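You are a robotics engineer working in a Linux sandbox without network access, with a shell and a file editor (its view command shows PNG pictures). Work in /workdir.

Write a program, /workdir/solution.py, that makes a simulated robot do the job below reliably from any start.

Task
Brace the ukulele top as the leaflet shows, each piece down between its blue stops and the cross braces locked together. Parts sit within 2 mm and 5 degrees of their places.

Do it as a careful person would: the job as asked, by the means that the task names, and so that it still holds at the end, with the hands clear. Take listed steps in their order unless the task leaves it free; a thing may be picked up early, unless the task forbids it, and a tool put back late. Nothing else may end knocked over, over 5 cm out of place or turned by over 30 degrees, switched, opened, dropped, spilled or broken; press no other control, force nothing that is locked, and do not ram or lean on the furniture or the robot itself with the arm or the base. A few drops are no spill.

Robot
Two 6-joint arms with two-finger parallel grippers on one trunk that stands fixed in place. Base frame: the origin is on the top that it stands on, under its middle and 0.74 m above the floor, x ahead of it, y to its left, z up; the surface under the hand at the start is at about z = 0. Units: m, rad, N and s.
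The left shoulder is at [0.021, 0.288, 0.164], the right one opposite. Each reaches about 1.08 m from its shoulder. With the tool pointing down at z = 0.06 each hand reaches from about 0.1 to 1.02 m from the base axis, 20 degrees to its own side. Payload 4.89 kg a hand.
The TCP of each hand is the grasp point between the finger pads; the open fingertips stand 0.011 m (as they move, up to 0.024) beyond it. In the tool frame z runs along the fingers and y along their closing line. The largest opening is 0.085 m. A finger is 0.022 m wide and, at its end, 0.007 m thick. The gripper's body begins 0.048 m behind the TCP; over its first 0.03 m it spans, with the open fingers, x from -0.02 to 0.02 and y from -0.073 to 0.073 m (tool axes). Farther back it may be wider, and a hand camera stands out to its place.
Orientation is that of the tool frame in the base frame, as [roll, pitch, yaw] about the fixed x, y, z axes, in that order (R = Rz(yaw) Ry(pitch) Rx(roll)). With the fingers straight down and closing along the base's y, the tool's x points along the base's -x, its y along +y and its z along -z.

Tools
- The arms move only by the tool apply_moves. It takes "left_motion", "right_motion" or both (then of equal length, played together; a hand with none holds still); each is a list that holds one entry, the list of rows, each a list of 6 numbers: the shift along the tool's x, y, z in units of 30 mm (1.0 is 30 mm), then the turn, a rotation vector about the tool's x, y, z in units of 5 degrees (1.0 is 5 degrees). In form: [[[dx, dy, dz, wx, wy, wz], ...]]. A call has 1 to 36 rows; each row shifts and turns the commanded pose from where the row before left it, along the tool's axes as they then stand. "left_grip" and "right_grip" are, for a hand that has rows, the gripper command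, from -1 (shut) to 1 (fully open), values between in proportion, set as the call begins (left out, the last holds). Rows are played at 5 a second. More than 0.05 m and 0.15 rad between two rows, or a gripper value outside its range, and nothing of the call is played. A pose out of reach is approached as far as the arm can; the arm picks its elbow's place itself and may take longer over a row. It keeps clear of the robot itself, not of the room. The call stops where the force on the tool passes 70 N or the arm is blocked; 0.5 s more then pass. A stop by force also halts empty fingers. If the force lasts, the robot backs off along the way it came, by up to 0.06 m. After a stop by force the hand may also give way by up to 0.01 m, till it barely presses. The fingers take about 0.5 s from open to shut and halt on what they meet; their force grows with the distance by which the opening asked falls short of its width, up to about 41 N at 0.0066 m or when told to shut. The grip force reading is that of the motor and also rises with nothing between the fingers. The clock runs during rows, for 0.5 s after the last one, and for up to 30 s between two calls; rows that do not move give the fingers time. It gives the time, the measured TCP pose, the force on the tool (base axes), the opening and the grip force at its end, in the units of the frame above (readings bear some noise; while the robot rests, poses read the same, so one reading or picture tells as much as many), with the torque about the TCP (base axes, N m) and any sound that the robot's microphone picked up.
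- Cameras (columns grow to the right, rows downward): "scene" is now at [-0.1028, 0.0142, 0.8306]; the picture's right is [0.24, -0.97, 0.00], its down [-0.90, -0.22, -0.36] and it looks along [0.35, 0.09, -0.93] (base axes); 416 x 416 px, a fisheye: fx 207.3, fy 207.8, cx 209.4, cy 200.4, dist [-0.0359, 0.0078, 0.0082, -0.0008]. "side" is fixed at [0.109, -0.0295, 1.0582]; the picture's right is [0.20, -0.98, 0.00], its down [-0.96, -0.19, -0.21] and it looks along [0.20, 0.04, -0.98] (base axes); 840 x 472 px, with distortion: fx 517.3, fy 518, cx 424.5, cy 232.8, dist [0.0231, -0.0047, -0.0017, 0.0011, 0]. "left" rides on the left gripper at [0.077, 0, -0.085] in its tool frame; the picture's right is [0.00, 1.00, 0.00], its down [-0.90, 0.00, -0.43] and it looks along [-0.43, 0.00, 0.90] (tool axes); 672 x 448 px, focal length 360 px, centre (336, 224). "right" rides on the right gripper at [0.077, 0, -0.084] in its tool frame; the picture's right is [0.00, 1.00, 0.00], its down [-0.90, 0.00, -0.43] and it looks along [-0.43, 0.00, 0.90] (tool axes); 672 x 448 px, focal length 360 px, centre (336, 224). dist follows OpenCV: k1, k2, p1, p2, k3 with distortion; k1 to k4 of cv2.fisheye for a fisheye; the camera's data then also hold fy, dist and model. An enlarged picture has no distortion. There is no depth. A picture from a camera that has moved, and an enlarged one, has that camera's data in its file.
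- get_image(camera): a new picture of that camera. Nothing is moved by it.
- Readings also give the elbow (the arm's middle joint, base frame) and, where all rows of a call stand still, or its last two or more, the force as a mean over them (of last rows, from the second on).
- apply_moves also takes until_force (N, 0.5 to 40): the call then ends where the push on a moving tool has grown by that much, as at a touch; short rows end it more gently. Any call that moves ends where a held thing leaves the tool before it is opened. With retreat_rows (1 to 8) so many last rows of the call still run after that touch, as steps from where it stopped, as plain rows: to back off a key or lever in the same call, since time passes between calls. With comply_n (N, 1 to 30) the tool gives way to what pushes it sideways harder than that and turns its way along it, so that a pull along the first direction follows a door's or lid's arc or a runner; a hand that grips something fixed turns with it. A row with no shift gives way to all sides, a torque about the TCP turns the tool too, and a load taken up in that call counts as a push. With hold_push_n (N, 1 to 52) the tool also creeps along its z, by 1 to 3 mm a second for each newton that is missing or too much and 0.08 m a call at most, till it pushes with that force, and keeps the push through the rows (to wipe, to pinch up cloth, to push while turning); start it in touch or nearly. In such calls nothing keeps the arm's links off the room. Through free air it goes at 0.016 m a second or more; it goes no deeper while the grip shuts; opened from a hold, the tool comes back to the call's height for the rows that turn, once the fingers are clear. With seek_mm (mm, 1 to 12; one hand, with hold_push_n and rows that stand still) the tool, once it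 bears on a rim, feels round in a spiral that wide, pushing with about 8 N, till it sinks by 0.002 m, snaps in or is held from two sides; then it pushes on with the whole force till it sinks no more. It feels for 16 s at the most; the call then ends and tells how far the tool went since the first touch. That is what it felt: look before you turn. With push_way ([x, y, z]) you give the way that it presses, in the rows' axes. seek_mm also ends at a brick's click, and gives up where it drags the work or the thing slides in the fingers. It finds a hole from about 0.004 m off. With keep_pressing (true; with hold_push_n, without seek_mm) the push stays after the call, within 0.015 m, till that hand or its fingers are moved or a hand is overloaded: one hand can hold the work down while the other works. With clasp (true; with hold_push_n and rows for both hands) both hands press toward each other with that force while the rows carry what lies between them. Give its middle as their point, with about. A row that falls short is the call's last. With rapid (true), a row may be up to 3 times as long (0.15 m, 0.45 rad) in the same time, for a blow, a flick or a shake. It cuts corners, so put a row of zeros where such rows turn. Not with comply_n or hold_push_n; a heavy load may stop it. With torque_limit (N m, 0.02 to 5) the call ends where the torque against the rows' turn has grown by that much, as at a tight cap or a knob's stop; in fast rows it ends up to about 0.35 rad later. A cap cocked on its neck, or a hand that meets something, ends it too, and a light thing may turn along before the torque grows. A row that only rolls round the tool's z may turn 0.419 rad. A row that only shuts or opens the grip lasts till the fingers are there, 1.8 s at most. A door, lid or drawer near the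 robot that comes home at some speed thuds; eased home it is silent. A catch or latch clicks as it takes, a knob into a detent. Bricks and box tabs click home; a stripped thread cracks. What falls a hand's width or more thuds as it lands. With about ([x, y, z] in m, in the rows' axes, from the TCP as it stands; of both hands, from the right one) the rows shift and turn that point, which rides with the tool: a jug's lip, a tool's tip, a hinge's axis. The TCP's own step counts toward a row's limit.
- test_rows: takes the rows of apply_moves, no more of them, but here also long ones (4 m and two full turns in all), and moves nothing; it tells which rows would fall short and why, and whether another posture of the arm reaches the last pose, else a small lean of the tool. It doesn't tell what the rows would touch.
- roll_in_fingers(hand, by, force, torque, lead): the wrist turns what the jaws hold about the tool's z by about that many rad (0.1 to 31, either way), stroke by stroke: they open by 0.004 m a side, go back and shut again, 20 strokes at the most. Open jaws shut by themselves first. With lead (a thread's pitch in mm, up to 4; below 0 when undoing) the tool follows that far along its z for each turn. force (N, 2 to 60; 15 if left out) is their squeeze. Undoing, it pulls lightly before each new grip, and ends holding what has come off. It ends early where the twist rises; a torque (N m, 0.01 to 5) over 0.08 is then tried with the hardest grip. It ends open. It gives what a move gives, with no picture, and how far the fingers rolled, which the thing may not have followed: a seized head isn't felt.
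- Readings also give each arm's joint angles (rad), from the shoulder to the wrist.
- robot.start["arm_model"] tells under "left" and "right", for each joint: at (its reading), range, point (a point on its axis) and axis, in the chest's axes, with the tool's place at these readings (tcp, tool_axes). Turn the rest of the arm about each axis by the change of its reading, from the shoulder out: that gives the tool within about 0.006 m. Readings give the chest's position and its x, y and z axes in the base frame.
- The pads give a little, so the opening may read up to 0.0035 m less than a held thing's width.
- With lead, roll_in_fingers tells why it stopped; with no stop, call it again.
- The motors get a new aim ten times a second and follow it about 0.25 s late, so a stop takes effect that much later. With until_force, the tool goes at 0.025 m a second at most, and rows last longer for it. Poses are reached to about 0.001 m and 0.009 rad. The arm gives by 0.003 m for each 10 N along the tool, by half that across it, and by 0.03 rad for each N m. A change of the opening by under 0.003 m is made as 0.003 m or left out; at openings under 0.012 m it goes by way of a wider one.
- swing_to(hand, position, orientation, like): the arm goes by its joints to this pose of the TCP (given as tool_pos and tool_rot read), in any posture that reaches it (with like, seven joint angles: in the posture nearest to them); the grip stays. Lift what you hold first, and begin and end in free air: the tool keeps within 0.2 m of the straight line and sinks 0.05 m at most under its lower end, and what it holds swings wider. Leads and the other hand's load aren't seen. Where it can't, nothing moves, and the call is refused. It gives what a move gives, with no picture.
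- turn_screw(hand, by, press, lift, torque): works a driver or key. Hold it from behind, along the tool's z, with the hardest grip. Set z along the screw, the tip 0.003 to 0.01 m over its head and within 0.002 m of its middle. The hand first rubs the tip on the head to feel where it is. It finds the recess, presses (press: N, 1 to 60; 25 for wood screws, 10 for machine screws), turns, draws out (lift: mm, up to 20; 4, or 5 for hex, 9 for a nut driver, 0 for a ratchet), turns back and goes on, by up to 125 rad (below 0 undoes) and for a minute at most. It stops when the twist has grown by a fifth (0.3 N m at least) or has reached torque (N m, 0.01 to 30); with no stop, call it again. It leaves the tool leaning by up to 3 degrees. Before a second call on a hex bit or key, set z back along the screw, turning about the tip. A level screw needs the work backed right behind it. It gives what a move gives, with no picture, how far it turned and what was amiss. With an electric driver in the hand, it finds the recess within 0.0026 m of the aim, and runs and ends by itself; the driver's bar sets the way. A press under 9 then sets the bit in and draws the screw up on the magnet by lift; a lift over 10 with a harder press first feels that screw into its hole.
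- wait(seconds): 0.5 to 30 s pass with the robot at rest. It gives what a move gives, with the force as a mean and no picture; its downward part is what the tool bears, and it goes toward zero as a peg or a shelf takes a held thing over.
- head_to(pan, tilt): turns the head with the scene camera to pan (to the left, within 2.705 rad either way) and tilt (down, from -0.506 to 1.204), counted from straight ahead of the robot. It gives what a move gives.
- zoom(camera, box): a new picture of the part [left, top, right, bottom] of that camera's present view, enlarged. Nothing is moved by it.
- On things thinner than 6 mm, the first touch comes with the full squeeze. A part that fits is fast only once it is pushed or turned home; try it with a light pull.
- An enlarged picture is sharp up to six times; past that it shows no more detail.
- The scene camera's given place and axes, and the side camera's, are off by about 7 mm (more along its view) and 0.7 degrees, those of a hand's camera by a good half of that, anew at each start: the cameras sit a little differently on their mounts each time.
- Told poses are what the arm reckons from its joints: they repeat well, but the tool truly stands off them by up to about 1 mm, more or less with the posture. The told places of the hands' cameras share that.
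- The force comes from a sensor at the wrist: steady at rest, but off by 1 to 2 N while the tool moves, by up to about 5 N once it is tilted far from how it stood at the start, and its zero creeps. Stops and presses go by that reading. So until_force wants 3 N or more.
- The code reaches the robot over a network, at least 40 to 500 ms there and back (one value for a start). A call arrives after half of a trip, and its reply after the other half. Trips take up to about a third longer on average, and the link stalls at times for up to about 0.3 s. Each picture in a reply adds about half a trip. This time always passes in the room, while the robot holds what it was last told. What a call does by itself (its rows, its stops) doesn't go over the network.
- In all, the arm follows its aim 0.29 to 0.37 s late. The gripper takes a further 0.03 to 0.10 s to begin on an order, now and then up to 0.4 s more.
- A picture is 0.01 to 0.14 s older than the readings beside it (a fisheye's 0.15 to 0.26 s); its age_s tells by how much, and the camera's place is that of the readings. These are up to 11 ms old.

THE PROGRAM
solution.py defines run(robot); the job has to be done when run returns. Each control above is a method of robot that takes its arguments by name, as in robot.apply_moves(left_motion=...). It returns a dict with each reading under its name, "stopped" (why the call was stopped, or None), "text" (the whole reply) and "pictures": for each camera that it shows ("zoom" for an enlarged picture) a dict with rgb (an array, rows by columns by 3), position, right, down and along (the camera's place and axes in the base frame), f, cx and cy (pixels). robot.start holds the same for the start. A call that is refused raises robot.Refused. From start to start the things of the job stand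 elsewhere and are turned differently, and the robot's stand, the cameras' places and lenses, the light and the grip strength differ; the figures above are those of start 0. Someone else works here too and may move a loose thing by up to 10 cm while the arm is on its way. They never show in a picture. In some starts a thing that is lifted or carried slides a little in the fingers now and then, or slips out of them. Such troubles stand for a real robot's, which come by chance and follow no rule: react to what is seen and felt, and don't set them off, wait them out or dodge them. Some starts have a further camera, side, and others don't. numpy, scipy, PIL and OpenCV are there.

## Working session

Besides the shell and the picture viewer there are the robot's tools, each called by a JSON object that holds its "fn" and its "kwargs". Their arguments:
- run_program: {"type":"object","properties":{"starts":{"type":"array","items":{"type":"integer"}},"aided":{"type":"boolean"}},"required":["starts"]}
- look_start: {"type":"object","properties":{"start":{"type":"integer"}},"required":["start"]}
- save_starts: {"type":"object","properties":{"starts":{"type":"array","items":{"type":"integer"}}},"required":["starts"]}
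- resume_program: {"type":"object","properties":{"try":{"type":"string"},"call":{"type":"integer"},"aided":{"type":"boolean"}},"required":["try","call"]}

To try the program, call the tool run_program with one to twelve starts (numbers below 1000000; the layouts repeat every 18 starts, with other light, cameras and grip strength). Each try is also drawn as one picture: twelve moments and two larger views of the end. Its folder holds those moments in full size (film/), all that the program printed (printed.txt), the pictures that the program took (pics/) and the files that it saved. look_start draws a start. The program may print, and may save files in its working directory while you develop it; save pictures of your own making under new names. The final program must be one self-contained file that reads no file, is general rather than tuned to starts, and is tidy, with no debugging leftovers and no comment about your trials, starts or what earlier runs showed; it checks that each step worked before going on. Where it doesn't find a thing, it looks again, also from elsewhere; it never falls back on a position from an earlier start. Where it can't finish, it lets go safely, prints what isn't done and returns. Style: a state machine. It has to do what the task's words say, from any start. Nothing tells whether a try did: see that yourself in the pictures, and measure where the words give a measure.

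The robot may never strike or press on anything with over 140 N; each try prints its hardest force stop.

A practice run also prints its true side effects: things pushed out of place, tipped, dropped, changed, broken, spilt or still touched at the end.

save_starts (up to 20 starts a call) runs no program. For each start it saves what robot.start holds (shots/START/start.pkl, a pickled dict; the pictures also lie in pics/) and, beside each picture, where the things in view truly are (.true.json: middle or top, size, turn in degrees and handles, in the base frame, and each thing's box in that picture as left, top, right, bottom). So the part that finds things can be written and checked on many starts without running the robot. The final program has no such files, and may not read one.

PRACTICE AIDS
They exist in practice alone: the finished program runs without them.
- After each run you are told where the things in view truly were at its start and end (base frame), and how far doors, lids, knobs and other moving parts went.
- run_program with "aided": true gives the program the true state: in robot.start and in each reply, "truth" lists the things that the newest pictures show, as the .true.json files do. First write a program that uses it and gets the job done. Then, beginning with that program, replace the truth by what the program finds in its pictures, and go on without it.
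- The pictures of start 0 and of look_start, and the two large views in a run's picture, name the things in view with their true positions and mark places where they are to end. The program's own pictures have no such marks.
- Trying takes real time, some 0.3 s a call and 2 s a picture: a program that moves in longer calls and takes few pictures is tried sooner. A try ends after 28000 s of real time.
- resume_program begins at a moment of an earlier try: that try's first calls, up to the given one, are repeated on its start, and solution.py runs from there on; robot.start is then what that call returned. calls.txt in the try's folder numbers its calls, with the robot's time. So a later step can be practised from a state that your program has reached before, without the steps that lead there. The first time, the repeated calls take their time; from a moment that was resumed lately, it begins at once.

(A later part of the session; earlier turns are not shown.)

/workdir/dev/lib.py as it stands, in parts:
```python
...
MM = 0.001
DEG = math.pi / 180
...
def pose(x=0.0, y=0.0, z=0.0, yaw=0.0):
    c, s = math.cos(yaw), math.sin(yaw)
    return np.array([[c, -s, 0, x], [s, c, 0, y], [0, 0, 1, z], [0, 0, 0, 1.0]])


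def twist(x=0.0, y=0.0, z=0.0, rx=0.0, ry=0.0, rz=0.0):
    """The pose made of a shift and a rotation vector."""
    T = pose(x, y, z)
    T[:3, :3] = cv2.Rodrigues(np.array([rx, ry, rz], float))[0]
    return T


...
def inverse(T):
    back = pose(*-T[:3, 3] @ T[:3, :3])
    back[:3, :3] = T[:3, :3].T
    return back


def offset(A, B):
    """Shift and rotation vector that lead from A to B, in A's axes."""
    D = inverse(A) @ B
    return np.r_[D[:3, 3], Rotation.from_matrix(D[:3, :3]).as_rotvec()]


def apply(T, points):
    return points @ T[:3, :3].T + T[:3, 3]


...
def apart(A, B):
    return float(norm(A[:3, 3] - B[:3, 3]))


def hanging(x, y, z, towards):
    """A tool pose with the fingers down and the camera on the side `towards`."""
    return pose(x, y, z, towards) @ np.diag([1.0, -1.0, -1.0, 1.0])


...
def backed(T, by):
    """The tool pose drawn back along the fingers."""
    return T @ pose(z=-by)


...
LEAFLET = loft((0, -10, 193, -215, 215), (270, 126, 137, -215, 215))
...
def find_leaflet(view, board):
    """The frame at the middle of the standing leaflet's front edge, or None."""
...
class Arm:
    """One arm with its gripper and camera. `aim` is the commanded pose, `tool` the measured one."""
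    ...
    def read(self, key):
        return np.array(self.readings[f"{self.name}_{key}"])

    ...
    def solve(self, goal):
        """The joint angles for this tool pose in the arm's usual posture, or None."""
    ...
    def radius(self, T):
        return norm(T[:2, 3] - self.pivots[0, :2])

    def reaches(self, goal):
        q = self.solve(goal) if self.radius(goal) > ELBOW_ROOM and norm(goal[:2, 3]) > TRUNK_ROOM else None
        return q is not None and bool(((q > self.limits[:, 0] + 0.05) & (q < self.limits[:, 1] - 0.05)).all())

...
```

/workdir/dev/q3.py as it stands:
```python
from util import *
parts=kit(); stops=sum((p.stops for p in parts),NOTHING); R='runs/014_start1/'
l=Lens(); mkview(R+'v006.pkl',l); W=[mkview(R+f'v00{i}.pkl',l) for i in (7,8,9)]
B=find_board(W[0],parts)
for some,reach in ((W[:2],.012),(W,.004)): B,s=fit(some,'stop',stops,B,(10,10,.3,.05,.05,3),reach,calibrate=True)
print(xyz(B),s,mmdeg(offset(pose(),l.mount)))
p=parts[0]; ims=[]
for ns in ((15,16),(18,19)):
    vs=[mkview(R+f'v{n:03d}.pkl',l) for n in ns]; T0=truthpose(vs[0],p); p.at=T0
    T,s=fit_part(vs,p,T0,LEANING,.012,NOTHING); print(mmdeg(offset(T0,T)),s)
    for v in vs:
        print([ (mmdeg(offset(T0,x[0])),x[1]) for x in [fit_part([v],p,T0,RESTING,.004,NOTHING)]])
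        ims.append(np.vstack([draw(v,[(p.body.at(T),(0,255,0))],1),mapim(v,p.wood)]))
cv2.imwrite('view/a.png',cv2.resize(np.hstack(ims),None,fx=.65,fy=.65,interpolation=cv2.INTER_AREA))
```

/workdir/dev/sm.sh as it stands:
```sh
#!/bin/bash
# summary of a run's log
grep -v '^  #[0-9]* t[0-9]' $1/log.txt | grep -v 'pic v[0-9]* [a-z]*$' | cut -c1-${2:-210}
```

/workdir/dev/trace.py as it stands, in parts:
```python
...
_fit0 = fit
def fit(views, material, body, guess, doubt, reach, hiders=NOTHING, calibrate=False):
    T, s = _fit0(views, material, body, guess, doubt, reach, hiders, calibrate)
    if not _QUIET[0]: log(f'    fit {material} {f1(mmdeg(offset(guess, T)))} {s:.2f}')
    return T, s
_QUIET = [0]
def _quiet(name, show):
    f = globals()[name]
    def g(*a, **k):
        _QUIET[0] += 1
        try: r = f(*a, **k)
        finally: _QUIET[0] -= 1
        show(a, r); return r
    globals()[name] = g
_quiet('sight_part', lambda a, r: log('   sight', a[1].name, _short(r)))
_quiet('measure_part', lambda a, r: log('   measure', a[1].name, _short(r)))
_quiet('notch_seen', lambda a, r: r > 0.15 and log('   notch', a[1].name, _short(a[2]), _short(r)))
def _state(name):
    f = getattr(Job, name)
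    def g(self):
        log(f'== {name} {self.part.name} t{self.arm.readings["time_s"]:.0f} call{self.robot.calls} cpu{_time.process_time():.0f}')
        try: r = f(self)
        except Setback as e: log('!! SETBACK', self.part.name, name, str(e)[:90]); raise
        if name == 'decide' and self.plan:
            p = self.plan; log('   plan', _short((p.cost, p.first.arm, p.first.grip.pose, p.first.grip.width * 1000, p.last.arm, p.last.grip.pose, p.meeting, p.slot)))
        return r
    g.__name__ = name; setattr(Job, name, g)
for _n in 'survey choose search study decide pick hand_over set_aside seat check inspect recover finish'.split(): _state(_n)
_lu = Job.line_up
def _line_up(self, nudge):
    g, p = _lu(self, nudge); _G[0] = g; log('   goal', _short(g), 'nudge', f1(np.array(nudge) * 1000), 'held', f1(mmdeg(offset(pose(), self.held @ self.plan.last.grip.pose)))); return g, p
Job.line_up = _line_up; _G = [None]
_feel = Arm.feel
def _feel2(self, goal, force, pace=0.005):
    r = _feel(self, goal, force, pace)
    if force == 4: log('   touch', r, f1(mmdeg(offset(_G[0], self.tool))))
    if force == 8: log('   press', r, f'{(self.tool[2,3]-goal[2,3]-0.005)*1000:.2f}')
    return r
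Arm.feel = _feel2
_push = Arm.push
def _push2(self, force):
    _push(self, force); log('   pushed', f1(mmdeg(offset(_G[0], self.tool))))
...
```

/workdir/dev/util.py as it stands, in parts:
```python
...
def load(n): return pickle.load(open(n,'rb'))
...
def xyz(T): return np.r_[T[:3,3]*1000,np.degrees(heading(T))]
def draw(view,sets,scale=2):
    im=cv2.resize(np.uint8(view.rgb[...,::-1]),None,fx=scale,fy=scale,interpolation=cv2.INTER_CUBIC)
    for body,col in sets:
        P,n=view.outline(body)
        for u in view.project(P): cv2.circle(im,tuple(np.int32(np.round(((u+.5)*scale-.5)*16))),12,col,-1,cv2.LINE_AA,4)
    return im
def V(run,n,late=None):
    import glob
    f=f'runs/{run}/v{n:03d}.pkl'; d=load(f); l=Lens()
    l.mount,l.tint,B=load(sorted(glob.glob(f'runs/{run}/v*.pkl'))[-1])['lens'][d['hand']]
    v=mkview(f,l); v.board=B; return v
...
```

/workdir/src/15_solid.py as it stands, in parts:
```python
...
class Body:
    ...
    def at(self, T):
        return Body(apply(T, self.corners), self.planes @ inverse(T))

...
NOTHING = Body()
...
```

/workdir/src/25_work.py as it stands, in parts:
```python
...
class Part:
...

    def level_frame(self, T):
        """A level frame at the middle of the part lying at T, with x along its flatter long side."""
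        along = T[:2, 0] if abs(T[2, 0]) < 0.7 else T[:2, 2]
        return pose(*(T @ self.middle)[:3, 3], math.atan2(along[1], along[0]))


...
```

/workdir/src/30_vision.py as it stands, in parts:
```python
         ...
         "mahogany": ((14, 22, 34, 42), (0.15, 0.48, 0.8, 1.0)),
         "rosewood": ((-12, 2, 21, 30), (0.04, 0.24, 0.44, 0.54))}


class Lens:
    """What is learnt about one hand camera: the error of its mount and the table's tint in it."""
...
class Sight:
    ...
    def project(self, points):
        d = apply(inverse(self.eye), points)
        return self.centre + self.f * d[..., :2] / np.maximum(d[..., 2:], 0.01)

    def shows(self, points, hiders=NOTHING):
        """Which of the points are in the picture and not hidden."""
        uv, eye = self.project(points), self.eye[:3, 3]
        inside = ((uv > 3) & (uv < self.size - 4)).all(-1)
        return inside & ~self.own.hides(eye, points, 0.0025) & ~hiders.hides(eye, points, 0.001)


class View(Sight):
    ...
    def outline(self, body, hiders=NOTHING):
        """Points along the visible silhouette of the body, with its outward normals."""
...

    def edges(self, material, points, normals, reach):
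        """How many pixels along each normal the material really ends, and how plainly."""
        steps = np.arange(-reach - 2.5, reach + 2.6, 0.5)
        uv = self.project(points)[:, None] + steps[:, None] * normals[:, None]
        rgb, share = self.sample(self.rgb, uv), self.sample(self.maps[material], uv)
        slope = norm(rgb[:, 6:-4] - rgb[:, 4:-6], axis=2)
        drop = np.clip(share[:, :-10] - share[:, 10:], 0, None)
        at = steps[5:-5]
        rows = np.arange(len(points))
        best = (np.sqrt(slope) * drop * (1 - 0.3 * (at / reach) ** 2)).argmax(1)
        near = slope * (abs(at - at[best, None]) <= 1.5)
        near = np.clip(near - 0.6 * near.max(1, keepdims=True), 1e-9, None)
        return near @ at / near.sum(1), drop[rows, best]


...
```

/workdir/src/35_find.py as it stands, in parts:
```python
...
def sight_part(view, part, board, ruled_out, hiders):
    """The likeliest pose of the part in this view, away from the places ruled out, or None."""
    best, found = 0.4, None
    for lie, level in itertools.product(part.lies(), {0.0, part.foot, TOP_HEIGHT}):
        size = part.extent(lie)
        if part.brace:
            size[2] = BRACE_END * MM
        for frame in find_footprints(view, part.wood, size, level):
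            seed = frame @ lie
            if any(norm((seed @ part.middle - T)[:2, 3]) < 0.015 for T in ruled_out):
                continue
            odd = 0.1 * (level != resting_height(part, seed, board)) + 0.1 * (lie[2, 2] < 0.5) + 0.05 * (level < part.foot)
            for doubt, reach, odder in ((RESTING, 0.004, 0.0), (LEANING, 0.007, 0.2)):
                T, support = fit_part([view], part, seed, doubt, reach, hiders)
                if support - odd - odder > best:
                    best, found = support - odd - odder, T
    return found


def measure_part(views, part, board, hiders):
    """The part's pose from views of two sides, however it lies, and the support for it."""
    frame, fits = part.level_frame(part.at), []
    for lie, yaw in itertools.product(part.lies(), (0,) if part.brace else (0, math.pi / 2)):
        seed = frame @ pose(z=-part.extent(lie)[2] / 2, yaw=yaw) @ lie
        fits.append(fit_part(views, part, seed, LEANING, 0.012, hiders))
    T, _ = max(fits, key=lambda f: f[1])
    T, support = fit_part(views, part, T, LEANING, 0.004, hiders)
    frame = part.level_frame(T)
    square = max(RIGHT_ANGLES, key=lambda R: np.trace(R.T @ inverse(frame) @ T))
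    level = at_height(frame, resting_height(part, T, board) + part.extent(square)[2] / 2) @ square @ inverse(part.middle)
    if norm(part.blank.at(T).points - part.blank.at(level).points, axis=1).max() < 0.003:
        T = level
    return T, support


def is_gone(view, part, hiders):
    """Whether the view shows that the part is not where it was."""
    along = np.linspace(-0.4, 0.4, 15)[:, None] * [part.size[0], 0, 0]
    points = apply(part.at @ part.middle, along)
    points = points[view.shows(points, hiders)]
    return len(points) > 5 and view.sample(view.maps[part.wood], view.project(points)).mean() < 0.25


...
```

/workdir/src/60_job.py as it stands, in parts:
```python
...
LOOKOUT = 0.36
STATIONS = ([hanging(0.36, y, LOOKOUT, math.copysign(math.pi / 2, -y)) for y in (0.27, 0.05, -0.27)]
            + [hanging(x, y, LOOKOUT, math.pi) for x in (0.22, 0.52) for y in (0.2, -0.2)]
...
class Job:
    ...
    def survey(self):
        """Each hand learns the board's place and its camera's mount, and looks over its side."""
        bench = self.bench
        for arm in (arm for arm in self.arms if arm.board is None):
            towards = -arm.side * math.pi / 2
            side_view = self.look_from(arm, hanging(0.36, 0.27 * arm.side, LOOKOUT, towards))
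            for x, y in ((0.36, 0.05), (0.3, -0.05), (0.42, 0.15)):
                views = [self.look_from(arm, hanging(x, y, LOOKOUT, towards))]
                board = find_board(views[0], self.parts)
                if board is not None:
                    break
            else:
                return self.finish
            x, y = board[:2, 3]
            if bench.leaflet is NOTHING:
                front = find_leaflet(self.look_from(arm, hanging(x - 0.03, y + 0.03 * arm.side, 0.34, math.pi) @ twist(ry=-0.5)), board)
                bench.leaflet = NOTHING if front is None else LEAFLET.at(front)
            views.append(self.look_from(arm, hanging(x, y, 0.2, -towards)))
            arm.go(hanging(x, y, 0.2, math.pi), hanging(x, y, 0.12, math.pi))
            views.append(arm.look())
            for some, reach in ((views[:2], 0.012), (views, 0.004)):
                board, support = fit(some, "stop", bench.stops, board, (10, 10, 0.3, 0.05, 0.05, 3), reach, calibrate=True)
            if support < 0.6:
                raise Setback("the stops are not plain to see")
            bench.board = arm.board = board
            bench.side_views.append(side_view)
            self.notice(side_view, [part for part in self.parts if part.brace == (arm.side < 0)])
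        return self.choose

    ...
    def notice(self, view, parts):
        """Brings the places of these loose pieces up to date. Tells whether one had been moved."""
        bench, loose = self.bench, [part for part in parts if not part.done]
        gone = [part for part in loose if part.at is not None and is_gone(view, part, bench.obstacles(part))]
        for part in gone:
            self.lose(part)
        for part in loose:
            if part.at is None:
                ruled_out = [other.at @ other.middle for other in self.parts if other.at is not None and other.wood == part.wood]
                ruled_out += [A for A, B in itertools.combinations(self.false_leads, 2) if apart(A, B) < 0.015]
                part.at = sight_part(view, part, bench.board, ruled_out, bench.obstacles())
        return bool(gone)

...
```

View /workdir/view/a.png

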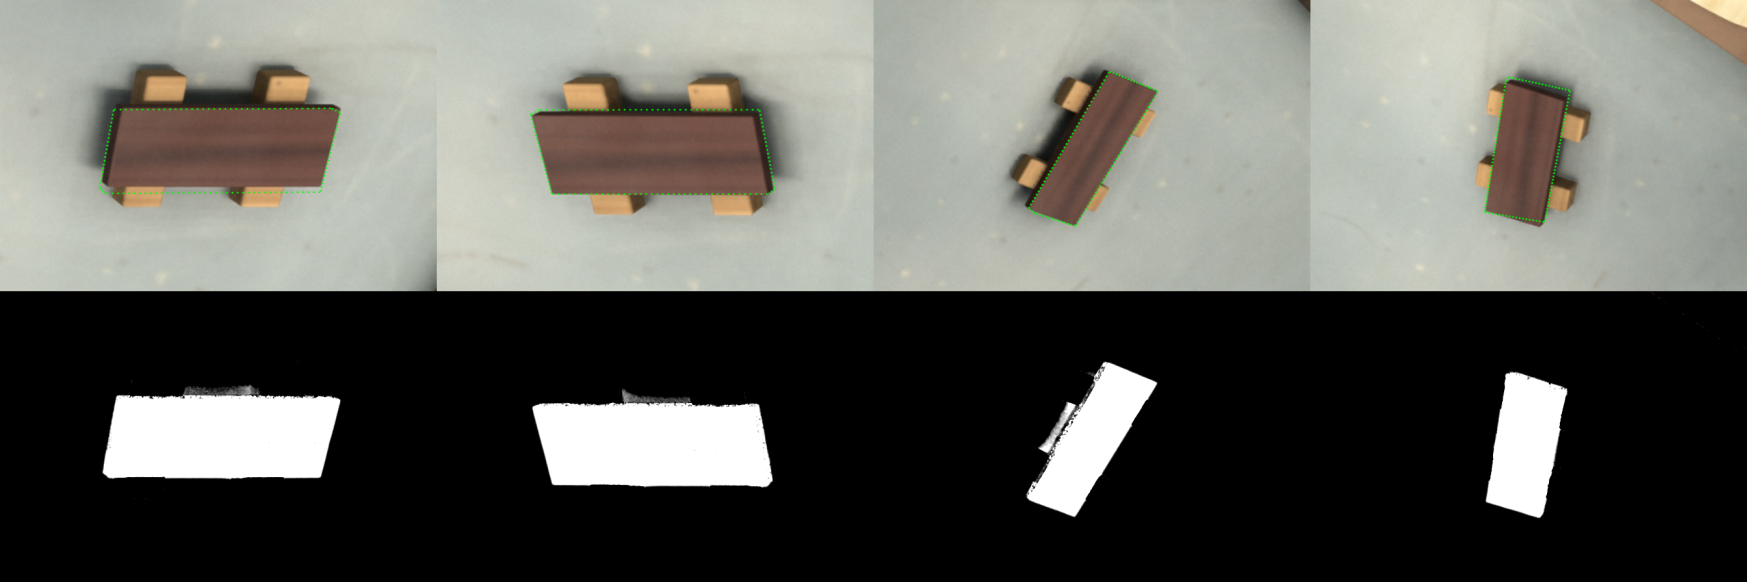

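```bash
cd /workdir && python3 - <<'E'
s=open('src/30_vision.py').read()
s=s.replace('''    def edges(self, material, points, normals, reach):
        """How many pixels along each normal the material really ends, and how plainly."""
        steps = np.arange(-reach - 2.5, reach + 2.6, 0.5)
        uv = self.project(points)[:, None] + steps[:, None] * normals[:, None]
''','''    def edges(self, material, pixels, normals, reach):
        """How far along its normal from each pixel the material really ends, and how plainly."""
        steps = np.arange(-reach - 2.5, reach + 2.6, 0.5)
        uv = pixels[:, None] + steps[:, None] * normals[:, None]
''').replace("rows = np.arange(len(points))","rows = np.arange(len(pixels))")
a=s.index('def fit(')
s=s[:a]+'''def fit(views, material, body, guess, doubt, reach, hiders=NOTHING, calibrate=False):
    """Moves a body until its silhouette lies on the material's edges in the views.

    `doubt` tells how far the guess may be off along and about its own axes, in millimetres
    and degrees, and `reach` how far away an edge is first looked for. With `calibrate` the
    camera's mount is fitted too; otherwise several views may each be aimed a little amiss.
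    Gives the pose and the share of the silhouette that was found on its worst side.
    """
    lens, T, sways = views[0].lens, guess, np.zeros((len(views), 2))
    units = np.array([MM] * 3 + [DEG] * 3)
    doubts = np.r_[doubt * units, MOUNT_DOUBT * units * calibrate, np.full(sways.size, SWAY * (len(views) > 1 and not calibrate))]
    stiffness = 1 / (doubts + 1e-8) ** 2
    for shrink in (1, 0.6, 0.3, 0.15, 0.15):
        rows, misses, weights, spans = [], [], [], []
        for i, view in enumerate(views):
            eye = view.eye
            scale = view.f / apart(eye, T)
            span = max(2.5, reach * shrink * scale)
            points, normals = view.outline(body.at(T), hiders)
            if not len(points):
                continue
            miss, plain = view.edges(material, view.project(points) + view.f * sways[i], normals, span)
            d = apply(inverse(eye), points)
            pull = np.c_[normals, -(normals * d[:, :2]).sum(1) / d[:, 2]] * view.f / d[:, 2:]
            own = pull @ eye[:3, :3].T @ T[:3, :3]
            sway = np.kron(np.eye(len(views))[i], view.f * normals)
            rows.append(np.hstack([own, np.cross(apply(inverse(T), points), own), -pull, -np.cross(d, pull), sway]))
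            misses.append(miss)
            weights.append(np.clip(5 * plain - 0.5, 0, 1))
            spans.append(np.full(len(miss), max(0.6, 0.25 * MM * scale, 0.3 * span - 0.2)))
        if not rows:
            return guess, 0.0
        J, miss, weight, span = np.vstack(rows), *map(np.concatenate, (misses, weights, spans))
        strayed = np.r_[offset(guess, T), offset(pose(), lens.mount) * calibrate, sways.ravel()]
        step = np.zeros(len(doubts))
        for softness in (4, 2, 1, 1, 1):
            w = weight / (1 + ((miss - J @ step) / (span * softness)) ** 2) / (2 * span) ** 2
            step = np.linalg.solve(J.T * w @ J + np.diag(stiffness), J.T @ (w * miss) - stiffness * strayed)
        T = T @ twist(*step[:6])
        lens.mount = lens.mount @ twist(*step[6:12] * calibrate)
        sways += step[12:].reshape(-1, 2)
    found = (weight > 0.3) & (abs(miss - J @ step) < np.maximum(2, 1.5 * MM * norm(J[:, :3], axis=1)))
    facing = np.round(np.arctan2(J[:, 1], J[:, 0]) / (math.pi / 2)) % 4
    return T, min(found[facing == side].mean() for side in np.unique(facing))


'''
s=s.replace('''(0.04, 0.24, 0.44, 0.54))}
''','''(0.04, 0.24, 0.44, 0.54))}
MOUNT_DOUBT = (3, 3, 7, 0.4, 0.4, 0.4)      # how far a camera may sit off its told place (mm, degrees)
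SWAY = 0.15 * DEG                           # how far its aim may differ from posture to posture
''')
open('src/30_vision.py','w').write(s)

s=open('src/35_find.py').read()
s=s.replace('''            if any(norm((seed @ part.middle - T)[:2, 3]) < 0.015 for T in ruled_out):
                continue
''','''            if view.shows(part.spine(seed), hiders).mean() < 0.6 or any(apart(seed @ part.middle, T) < 0.02 for T in ruled_out):
                continue
''')
s=s.replace('''    along = np.linspace(-0.4, 0.4, 15)[:, None] * [part.size[0], 0, 0]
    points = apply(part.at @ part.middle, along)
''','''    points = part.spine(part.at)
''')
s=s.replace('''    if norm(part.blank.at(T).points - part.blank.at(level).points, axis=1).max() < 0.003:
        T = level
    return T, support
''','''    lifts = (part.blank.at(T).points - part.blank.at(level).points)[:, 2]
    return level if abs(lifts.mean()) < 0.0045 and np.ptp(lifts) < 0.0055 else T, support
''')
open('src/35_find.py','w').write(s)
s=open('src/25_work.py').read()
s=s.replace('''    def level_frame(self''','''    def spine(self, T):
        """Points along the middle of the part lying at T."""
        return apply(T @ self.middle, np.linspace(-0.4, 0.4, 15)[:, None] * (self.size[0], 0, 0))

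    def level_frame(self''')
open('src/25_work.py','w').write(s)
s=open('src/60_job.py').read()
s=s.replace('''                ruled_out = [other.at @ other.middle for other in self.parts if other.at is not None and other.wood == part.wood]
                ruled_out += [A''','''                ruled_out = [A''')
s=s.replace("STATIONS = ([hanging(0.36, y, LOOKOUT, math.copysign(math.pi / 2, -y)) for y in (0.27, 0.05, -0.27)]","STATIONS = ([hanging(0.36, y, LOOKOUT, math.copysign(math.pi / 2, -y)) for y in (0.26, 0.03, -0.01, -0.2)]")
s=s.replace("hanging(0.36, 0.27 * arm.side, LOOKOUT, towards)","hanging(0.36, 0.04 + 0.23 * arm.side, LOOKOUT, towards)")
s=s.replace('''            self.notice(side_view, [part for part in self.parts if part.brace == (arm.side < 0)])
''','''            for view in (side_view, views[0]):
                self.notice(view, [part for part in self.parts if part.brace == (arm.side < 0)])
''')
open('src/60_job.py','w').write(s)
E
python3 dev/mk.py dev/log.py dev/trace.py; python3 dev/q3.py; cat > dev/q4.py <<'E'
from util import *
class Fake: start=load('shots/1/start.pkl')
a=Arm(Fake,'left',1); print(a.pivots, a.limits)
T=hanging(0.3475,0.3855,0.034,-72.5*DEG)@twist(rx=14*DEG)
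for X in (T,backed(T,.09),T@twist(rx=-28*DEG),backed(T@twist(rx=-28*DEG),.09)): print(a.radius(X),a.solve(X),a.reaches(X))
E
python3 dev/q4.py
```

```text
[367.16 116.02  20.82 -89.75] 1.0 [ 1.67 -1.59  1.95 -0.2   0.34 -0.24]
[ 0.87 -2.01 -1.76  0.62 -0.24  0.81] 1.0
[(array([ 1.05, -0.46, -0.12,  0.  ,  0.01,  0.61]), np.float64(1.0))]
[(array([ 0.27, -2.49, -0.13,  0.  , -0.02,  0.9 ]), np.float64(0.9767441860465116))]
[-0.63 -2.02 -1.19  1.81 -0.23  0.73] 0.9012345679012346
[(array([ 0.65, -1.31, -0.06,  0.01,  0.  ,  0.71]), np.float64(1.0))]
[(array([-1.7 , -1.8 , -0.11, -0.  , -0.01,  0.53]), np.float64(1.0))]
[[0.06 0.42 0.16]
 [0.05 0.28 0.16]
 [0.07 0.41 0.59]
 [0.46 0.39 0.55]
 [0.45 0.26 0.55]
 [0.55 0.26 0.45]] [[-2.97  2.97]
 [-1.66  1.95]
 [ 0.03  2.86]
 [-1.15  4.76]
 [-2.97  2.97]
 [-3.05  3.05]]
0.28946331373768247 [-0.38 -0.27  2.84  2.81  1.55  1.5 ] False
0.26977577121818713 [-0.39 -0.75  2.69  2.19  1.55  1.49] True
0.28946331373768247 [-0.35 -0.09  2.51  2.18  1.58  1.53] True
0.30943040859210175 [-0.35 -0.23  2.33  1.86  1.58  1.53] True
```

{"fn": "run_program", "kwargs": {"starts": [1], "aided": true}}

```text
start 1: the program ran to its end; ended at 650 s after 267 calls; force stops 0; side effects: none; picture: runs/015_start1/film.png
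truly, at the start (base frame, m): lower cross brace middle [0.379, -0.112, 0.008], turned 5.0 degrees; upper cross brace middle [0.332, -0.168, 0.008], turned 10.0 degrees; straight brace middle [0.535, -0.162, 0.008], turned 98.0 degrees; bridge plate middle [0.353, 0.387, 0.012], turned -73.0 degrees; ukulele neck block middle [0.602, 0.281, 0.026], turned -23.0 degrees; ukulele end block middle [0.533, 0.339, 0.029], turned -110.0 degrees; leaflet middle [0.684, 0.02, 0.133], turned -86.0 degrees; wing nut middle [0.418, -0.29, 0.009], turned -54.0 degrees; wing nut middle [0.368, -0.29, 0.009], turned -66.0 degrees; bridge plate rest middle [0.353, 0.387, 0.005], turned -73.0 degrees; wing nut middle [0.318, -0.29, 0.009], turned -78.0 degrees; wing nut middle [0.268, -0.29, 0.009], turned -90.0 degrees
truly, at the end (base frame, m): lower cross brace middle [0.384, 0.1, 0.029], turned -45.0 degrees; upper cross brace middle [0.352, 0.099, 0.029], turned -135.0 degrees; straight brace middle [0.368, 0.218, 0.028], turned 180.0 degrees; bridge plate middle [0.368, 0.042, 0.023], turned -180.0 degrees; ukulele neck block middle [0.602, 0.281, 0.026], turned -23.0 degrees; ukulele end block middle [0.368, -0.026, 0.05], turned 179.0 degrees; truss rod middle [0.465, -0.52, 0.017], turned -90.0 degrees; drilled fretboard middle [0.528, -0.52, 0.015], turned -90.0 degrees; fretboard rest middle [0.503, -0.52, 0.006], turned -90.0 degrees; bridge plate rest middle [0.353, 0.387, 0.005], turned -73.0 degrees; leaflet middle [0.692, -0.68, 0.133], turned -90.0 degrees; scrap tray middle [0.253, 0.57, 0.015], turned -90.0 degrees; wing nut middle [0.418, -0.29, 0.009], turned -54.0 degrees; wing nut middle [0.368, -0.29, 0.009], turned -66.0 degrees; leaflet middle [0.447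, 0.82, 0.133], turned -90.0 degrees; wing nut middle [0.318, -0.29, 0.009], turned -78.0 degrees
neck block, decide: there is no room to take hold of it
neck block, decide: there is no room to take hold of it
neck block, decide: there is no room to take hold of it
neck block, decide: there is no room to take hold of it
neck block, decide: there is no room to take hold of it
neck block, decide: there is no room to take hold of it
neck block, decide: there is no room to take hold of it
neck block, decide: there is no room to take hold of it
neck block, decide: there is no room to take hold of it
neck block, decide: there is no room to take hold of it
neck block, decide: there is no room to take hold of it
neck block, decide: there is no room to take hold of it
neck block, decide: there is no room to take hold of it
neck block, decide: there is no room to take hold of it
neck block, decide: there is no room to take hold of it
Not in place: neck block
```

```bash
cd /workdir && dev/sm.sh runs/015_start1 150 | grep -v "== choose\|== decide" | head -125
```

```text
== survey bridge plate t0 call0 cpu0
  #3 pic v001 right | lower ([0.379, -0.112, 0.008], 5.0, 0) | upper ([0.332, -0.168, 0.008], 10.0, 0) | strai ([0.535, -0.162, 0.008], 98.0, 0) | bri
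    fit stop [-0.0 -2.7 -0.0 -0.0 0.0 -0.1] 0.99
    fit stop [-0.2 0.4 -0.0 -0.0 -0.0 -0.2] 1.00
   sight lower cross brace [378.4 -111.4 -0.0 4.3]^0
   sight upper cross brace [331.1 -166.8 -0.0 10.0]^0
   sight straight brace [534.3 -162.0 -0.0 97.5]^0
    fit stop [-0.0 -3.7 0.0 -0.0 -0.0 0.1] 0.99
    fit stop [0.0 -0.1 0.0 -0.0 0.0 0.2] 1.00
   sight bridge plate [351.9 387.1 9.0 107.8]^0
   sight end block [532.4 339.9 -0.0 68.7]^0
   sight neck block [600.7 281.3 -0.0 158.4]^0
== study bridge plate t67 call20 cpu16
   measure bridge plate ([351.0 385.7 9.0 107.7]^0 0.98)
   plan (0.52 left [0.0 0.0 24.8 180.0]^180 24.00 left [0.0 0.0 24.8 180.0]^180 None [74.0 0.0 0.0 90.0]^0)
== pick bridge plate t90 call25 cpu17
    fit rosewood [0.8 -1.7 -0.0 -0.0 0.0 0.0] 1.00
    fit rosewood [-0.0 0.2 0.4 -0.0 0.2 0.3] 1.00
== seat bridge plate t103 call31 cpu17
  #33 pic v014 left | bridg ([0.369, 0.041, 0.049], -180.0, 0)
    fit rosewood [-0.5 -0.3 -0.2 -0.0 0.3 -0.2] 0.96
    fit stop [0.0 -0.2 0.4 0.0 -0.0 0.0] 1.00
   goal [366.5 41.9 46.0 -179.8]^180 nudge [0.0 0.0] held [-1.0 -0.1 0.5 -0.0 0.5 0.0]
   touch True [0.1 -0.1 0.7 -0.0 -0.3 -0.2]
   pushed [0.1 0.1 0.8 0.1 -0.2 -0.0]
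== check bridge plate t131 call42 cpu17
  #43 pic v015 left | bridg ([0.368, 0.042, 0.023], -180.0, 0)
    fit stop [-0.1 -0.1 0.1 0.0 0.0 0.0] 1.00
    fit rosewood [-0.7 -0.1 0.0 -0.0 -0.0 0.2] 1.00
   press True -0.49
== study lower cross brace t138 call46 cpu17
   measure lower cross brace ([379.1 -111.6 0.0 4.2]^0 0.98)
   notch lower cross brace [379.1 -111.6 0.0 4.2]^0 1.00
   notch lower cross brace [379.1 -111.6 0.0 4.2]^0 1.00
   notch lower cross brace [379.1 -111.6 0.0 -175.8]^0 0.18
   notch upper cross brace [379.1 -111.6 0.0 4.2]^0 0.38
   notch upper cross brace [379.1 -111.6 0.0 -175.8]^0 0.36
   plan (0.54 right [18.0 0.0 27.0 0.0]^180 8.00 right [18.0 0.0 27.0 0.0]^180 None [16.3 16.3 0.0 45.0]^0)
== pick lower cross brace t152 call51 cpu18
    fit spruce [-1.2 0.8 0.0 0.0 0.0 -0.0] 1.00
  #58 pic v019 right | lower ([0.379, -0.111, 0.008], 4.0, 1)
    fit spruce [0.1 -1.0 0.0 -0.0 -0.0 0.4] 1.00
== seat lower cross brace t168 call58 cpu18
  #60 pic v020 right | lower ([0.382, 0.1, 0.054], -45.0, 0)
    fit spruce [-0.7 0.3 -1.1 -0.2 0.1 0.1] 1.00
    fit stop [-0.3 -0.1 0.5 -0.0 -0.0 -0.0] 0.99
   goal [395.3 87.6 46.5 -44.9]^180 nudge [0.0 0.0] held [0.5 -0.8 -1.2 -0.3 0.1 0.5]
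   touch True [-0.3 -0.2 -0.2 0.2 -0.1 -0.1]
   pushed [-0.2 -0.3 -0.1 0.3 -0.1 -0.1]
== check lower cross brace t197 call70 cpu18
  #71 pic v021 right | lower ([0.384, 0.1, 0.029], -45.0, 0)
    fit stop [-0.3 -0.1 0.1 -0.0 -0.0 -0.1] 0.96
    fit spruce [-0.2 -0.2 -0.0 -0.0 0.0 0.1] 1.00
   press True -0.83
   press True -0.69
== study upper cross brace t211 call77 cpu19
   measure upper cross brace ([330.3 -166.8 0.0 9.9]^0 0.99)
   notch upper cross brace [330.3 -166.8 0.0 9.9]^0 1.00
   notch upper cross brace [330.3 -166.8 0.0 9.9]^0 1.00
   notch upper cross brace [330.3 -166.8 0.0 -170.1]^0 0.36
   plan (0.76 right [18.0 0.0 27.0 0.0]^180 8.00 right [18.0 0.0 27.0 0.0]^180 None [16.3 -16.3 0.0 -45.0]^0)
== pick upper cross brace t228 call82 cpu19
    fit spruce [0.5 -0.1 0.0 -0.0 0.0 0.0] 1.00
    fit spruce [0.4 -0.9 0.1 -0.0 -0.0 0.4] 1.00
== seat upper cross brace t250 call89 cpu19
  #91 pic v026 right | upper ([0.35, 0.1, 0.063], -135.0, 1)
    fit spruce [-0.8 0.8 -2.9 -0.0 0.6 0.1] 1.00
    fit stop [0.3 0.4 -0.2 -0.0 -0.0 0.0] 1.00
   goal [338.3 87.7 46.8 -135.0]^180 nudge [0.0 0.0] held [-0.2 -0.1 -1.4 -0.0 0.6 0.4]
   touch True [-0.1 0.0 -10.2 -0.2 0.6 -0.2]
  #98 pic v027 right | lower ([0.384, 0.099, 0.029], -45.0, 0) | upper ([0.351, 0.1, 0.06], -135.0, 1)
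    fit spruce [-0.3 0.4 1.3 -0.2 -0.3 0.1] 1.00
    fit stop [-0.1 0.6 -0.2 -0.0 -0.0 0.1] 1.00
   goal [338.3 87.1 47.9 -134.9]^180 nudge [0.6 0.0] held [-0.5 0.2 -0.0 -0.2 0.4 0.5]
   touch True [-0.7 -0.5 -8.9 -0.2 0.4 -0.1]
  #103 pic v028 right | upper ([0.351, 0.099, 0.061], -135.0, 1)
    fit spruce [0.3 -0.0 2.1 0.1 -0.3 -0.0] 1.00
    fit stop [0.3 0.4 -0.1 -0.0 -0.0 0.0] 0.96
   goal [339.0 87.9 49.8 -134.9]^180 nudge [-0.6 0.0] held [-0.0 0.3 2.0 -0.1 0.1 0.4]
   touch True [-0.5 -0.6 0.9 0.1 -0.0 -0.1]
   pushed [0.7 -0.4 1.2 0.0 0.1 -0.1]
== check upper cross brace t312 call114 cpu20
  #115 pic v029 right | lower ([0.384, 0.1, 0.029], -45.0, 0) | upper ([0.352, 0.099, 0.029], -135.0, 0)
    fit stop [0.2 0.4 -0.1 -0.0 -0.0 0.0] 0.97
    fit spruce [0.5 0.3 -0.0 -0.0 0.0 0.1] 0.95
   press True -0.71
   press True -0.65
== study straight brace t326 call121 cpu20
   measure straight brace ([533.9 -159.4 0.0 97.4]^0 1.00)
   plan (1.08 right [0.0 0.0 27.0 0.0]^180 8.00 right [0.0 0.0 27.0 0.0]^180 None [-102.0 0.0 0.0 -90.0]^0)
== pick straight brace t336 call125 cpu22
    fit spruce [-2.0 -0.3 -0.0 0.0 -0.0 -0.0] 1.00
    fit spruce [-0.2 -0.2 -0.1 -0.0 -0.1 0.6] 1.00
== seat straight brace t352 call132 cpu22
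  #134 pic v034 right | strai ([0.368, 0.218, 0.052], -180.0, 1)
    fit spruce [-0.3 0.9 0.2 -0.1 -0.3 0.1] 1.00
    fit stop [0.1 -0.5 -0.1 -0.0 0.0 -0.0] 0.99
   goal [367.1 217.9 46.9 -179.8]^180 nudge [0.0 0.0] held [-0.5 0.7 -0.8 -0.1 -0.4 0.7]
   touch True [-0.0 0.1 0.5 0.1 -0.1 0.0]
   pushed [0.2 0.0 0.6 -0.1 -0.0 0.3]
== check straight brace t382 call143 cpu22
  #144 pic v035 right | strai ([0.368, 0.218, 0.028], 180.0, 0)
    fit stop [0.0 -0.8 -0.3 -0.0 0.0 -0.1] 0.99
    fit spruce [-0.1 -0.2 -0.0 0.0 -0.0 0.1] 1.00
   press True -0.73
   press True -0.69
== study end block t395 call150 cpu22
   measure end block ([534.3 338.8 0.0 70.0]^0 1.00)
   plan (0.32 left [0.0 0.0 59.9 180.0]^180 14.00 left [0.0 0.0 59.9 180.0]^180 None [142.0 0.0 0.0 90.0]^0)
== pick end block t410 call155 cpu23
    fit mahogany [-0.1 1.6 -0.1 -0.0 -0.0 -0.2] 1.00
  #161 pic v039 left | end b ([0.532, 0.34, 0.029], -110.0, 0)
    fit mahogany [-1.0 -0.0 0.5 0.0 -0.0 -0.3] 1.00
== seat end block t423 call161 cpu24
  #163 pic v040 left | end b ([0.368, -0.027, 0.077], -180.0, 1)
    fit mahogany [-0.3 -0.3 0.7 0.2 0.2 -0.4] 1.00
    fit stop [0.1 -0.3 -0.3 -0.0 0.0 0.0] 0.98
   goal [366.5 -25.7 82.2 179.5]^180 nudge [0.0 0.0] held [-1.1 -0.2 1.4 0.3 0.1 -0.8]
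   touch True [-0.5 0.1 -2.7 0.2 0.3 0.1]
   pushed [-0.8 0.0 1.8 0.1 0.3 0.1]
== check end block t458 call174 cpu24
  #175 pic v041 left | end b ([0.368, -0.026, 0.05], 179.0, 0)
    fit stop [0.0 -0.4 -0.1 -0.0 0.0 0.0] 0.99
    fit mahogany [-0.8 -0.2 -0.1 0.0 -0.0 -0.5] 0.98
   press True -0.69
```

```bash
cd /workdir && sed -n '/== pick upper/,/== check upper/p' runs/015_start1/log.txt | cut -c1-190; cat > dev/q5.py <<'E'
from lay import *
for s,run in ((1,'015_start1'),):
    v=V(run,3); F=find_leaflet(v,v.board); print(xyz(F))
    leaf=min([t for t in v.d['truth'] if t['name']=='leaflet'],key=lambda t:abs(t['centre'][1]))
    G=pose(*leaf['centre'][:2],0,(leaf['yaw']+180)%180*DEG-90*DEG)@pose(-0.0965+0.007); print(xyz(G),xyz(inverse(G)@F))
    cv2.imwrite('view/a.png',draw(v,[(LEAFLET.at(F),(0,0,255))],1.5))
E
python3 dev/q5.py
```

```text
== pick upper cross brace t228 call82 cpu19
  #84 t243 r [348.3 -165.1 118.3 10.1] e[0.1 1.4 -1.3 -0.3 -0.4 -0.2] F[-0.2 0.4 -0.4] M[-0.6 -0.2 0.1] w19.9 g0 
  #85 pic v024 right
    fit spruce [0.5 -0.1 0.0 -0.0 0.0 0.0] 1.00
  #86 t245 r [348.9 -164.7 71.4 10.1] e[0.3 1.1 -1.4 -0.3 -0.4 -0.2] F[-0.7 0.5 -0.7] M[-0.8 -1.0 0.1] w19.9 g0 
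  #87 t248 r [348.4 -164.7 28.6 10.1] e[-0.2 1.0 -1.6 -0.3 -0.4 -0.2] F[-0.5 0.1 -0.2] M[-0.2 -0.7 0.1] w19.9 g0 
  #88 t250 r [348.3 -164.7 28.5 10.1] e[-0.3 1.0 -1.5 -0.3 -0.4 -0.2] F[-0.5 0.0 -0.4] M[-0.1 -0.7 0.1] w7.9 g38 
  #89 pic v025 right
    fit spruce [0.4 -0.9 0.1 -0.0 -0.0 0.4] 1.00
== seat upper cross brace t250 call89 cpu19
  #90 t256 r [337.8 87.9 83.1 -134.8] e[1.1 -0.5 0.2 -0.2 0.6 -0.3] F[-0.8 0.4 -0.9] M[-0.7 -1.3 0.1] w7.9 g38 
  #91 pic v026 right | upper ([0.35, 0.1, 0.063], -135.0, 1)
    fit spruce [-0.8 0.8 -2.9 -0.0 0.6 0.1] 1.00
    fit stop [0.3 0.4 -0.2 -0.0 -0.0 0.0] 1.00
   goal [338.3 87.7 46.8 -135.0]^180 nudge [0.0 0.0] held [-0.2 -0.1 -1.4 -0.0 0.6 0.4]
  #92 t259 r [337.9 86.5 69.5 -134.8] e[1.1 -0.5 -0.7 -0.2 0.6 -0.2] F[-1.1 1.0 -0.3] M[-1.4 -1.5 0.2] w7.9 g38 
  #93 t262 r [339.0 87.6 69.4 -134.8] e[1.0 -0.8 -0.6 -0.2 0.6 -0.2] F[-0.8 0.4 -0.5] M[-0.7 -1.1 0.0] w7.9 g38 
  #94 t264 r [339.0 87.6 69.3 -134.8] e[0.9 -1.1 -0.5 -0.2 0.6 -0.2] F[-0.6 0.9 -1.1] M[-1.2 -0.9 0.1] w7.9 g38 
  #95 t267 r [338.5 87.6 69.0 -134.8] e[1.1 -1.1 -0.2 -0.2 0.6 -0.2] F[-0.4 0.8 -0.2] M[-1.2 -0.6 0.1] w7.9 g38 
  #96 t270 r [338.4 87.8 57.0 -134.8] e[1.0 -0.9 -17.2 -0.2 0.6 -0.2] F[-0.4 0.8 1.2] M[-0.6 -0.8 0.1] w7.9 g38 row 12 (right hand): the force on the tool change
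   touch True [-0.1 0.0 -10.2 -0.2 0.6 -0.2]
  #97 t273 r [338.5 87.8 80.6 -134.8] e[0.9 -0.9 0.2 -0.2 0.6 -0.2] F[-0.8 0.7 -1.4] M[-1.0 -1.1 -0.1] w7.9 g38 
  #98 pic v027 right | lower ([0.384, 0.099, 0.029], -45.0, 0) | upper ([0.351, 0.1, 0.06], -135.0, 1)
    fit spruce [-0.3 0.4 1.3 -0.2 -0.3 0.1] 1.00
    fit stop [-0.1 0.6 -0.2 -0.0 -0.0 0.1] 1.00
   goal [338.3 87.1 47.9 -134.9]^180 nudge [0.6 0.0] held [-0.5 0.2 -0.0 -0.2 0.4 0.5]
  #99 t275 r [338.1 85.8 69.8 -134.8] e[1.0 -0.8 0.1 -0.2 0.6 -0.1] F[-0.6 0.3 -0.9] M[-0.4 -0.9 0.0] w7.9 g38 
  #100 t278 r [338.5 87.1 69.7 -134.8] e[1.2 -0.9 0.2 -0.2 0.6 -0.1] F[-0.3 0.8 -0.5] M[-1.2 -0.5 0.1] w7.9 g38 
  #101 t281 r [339.1 87.3 56.8 -134.8] e[0.6 -1.1 -15.9 -0.2 0.4 -0.1] F[-0.8 0.6 1.0] M[0.2 -1.3 0.2] w7.9 g38 row 14 (right hand): the force on the tool change
   touch True [-0.7 -0.5 -8.9 -0.2 0.4 -0.1]
  #102 t284 r [338.8 87.2 81.3 -134.8] e[0.9 -1.0 0.6 -0.2 0.3 -0.1] F[-0.2 0.7 -1.6] M[-1.1 -0.2 -0.2] w7.9 g38 
  #103 pic v028 right | upper ([0.351, 0.099, 0.061], -135.0, 1)
    fit spruce [0.3 -0.0 2.1 0.1 -0.3 -0.0] 1.00
    fit stop [0.3 0.4 -0.1 -0.0 -0.0 0.0] 0.96
   goal [339.0 87.9 49.8 -134.9]^180 nudge [-0.6 0.0] held [-0.0 0.3 2.0 -0.1 0.1 0.4]
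  #104 t286 r [338.8 86.3 71.3 -134.8] e[1.3 -0.9 0.5 -0.2 0.3 -0.1] F[-0.5 0.3 -0.4] M[-0.6 -0.8 0.1] w7.9 g38 
  #105 t289 r [339.0 88.2 71.9 -134.8] e[1.2 -0.5 -0.1 -0.2 0.3 -0.1] F[-0.4 0.6 -0.4] M[-0.9 -0.5 0.0] w7.9 g38 
  #106 t292 r [339.9 88.0 71.8 -134.8] e[0.6 -0.8 -0.0 -0.2 0.3 -0.1] F[-1.1 0.6 -0.5] M[-0.9 -1.5 0.0] w7.9 g38 
  #107 t295 r [339.7 87.1 71.4 -134.8] e[0.8 -1.6 0.4 -0.2 0.3 -0.1] F[0.0 0.2 -0.1] M[-0.3 0.0 0.1] w7.9 g37 
  #108 t298 r [338.7 88.5 71.3 -134.8] e[0.8 -0.7 0.5 -0.2 0.3 -0.1] F[-0.9 0.6 -0.8] M[-0.9 -1.3 0.0] w7.9 g38 
  #109 t300 r [339.6 87.4 72.1 -134.8] e[0.8 -1.2 -0.3 -0.2 0.3 -0.1] F[-0.8 0.5 -0.3] M[-0.7 -1.1 0.1] w7.9 g39 
  #110 t305 r [339.8 87.8 48.9 -134.8] e[0.4 -1.0 -6.1 0.1 -0.0 -0.1] F[-1.4 0.4 0.9] M[0.2 -2.0 -0.1] w7.9 g38 row 20 (right hand): the force on the tool change
   touch True [-0.5 -0.6 0.9 0.1 -0.0 -0.1]
  #111 t307 r [339.7 87.7 48.5 -134.9] e[0.6 -1.0 0.4 0.0 0.1 -0.1] F[-0.4 -0.5 12.5] M[-1.0 -0.6 0.0] w7.9 g37 
  #112 t308 r [338.8 87.1 48.6 -134.9] e[1.1 0.2 3.4 0.0 0.0 0.0] F[-1.4 -0.4 3.3] M[-0.4 -1.0 0.0] w7.9 g38 
   pushed [0.7 -0.4 1.2 0.0 0.1 -0.1]
  #113 t310 r [339.0 87.1 47.2 -134.9] e[-0.1 -0.1 1.4 -0.4 0.3 0.1] F[-0.7 0.2 -0.5] M[-0.3 -1.0 0.0] w16.1 g0 
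  #114 t312 r [339.3 87.2 116.8 -134.9] e[-0.3 -0.3 1.8 -0.1 0.6 0.0] F[-0.4 1.1 -0.6] M[-1.7 -0.6 -0.2] w16.1 g0 
== check upper cross brace t312 call114 cpu20
[590.1  15.2   0.    3. ]
[594.72  13.76   0.     4.  ] [-4.51  1.76  0.   -1.  ]
```

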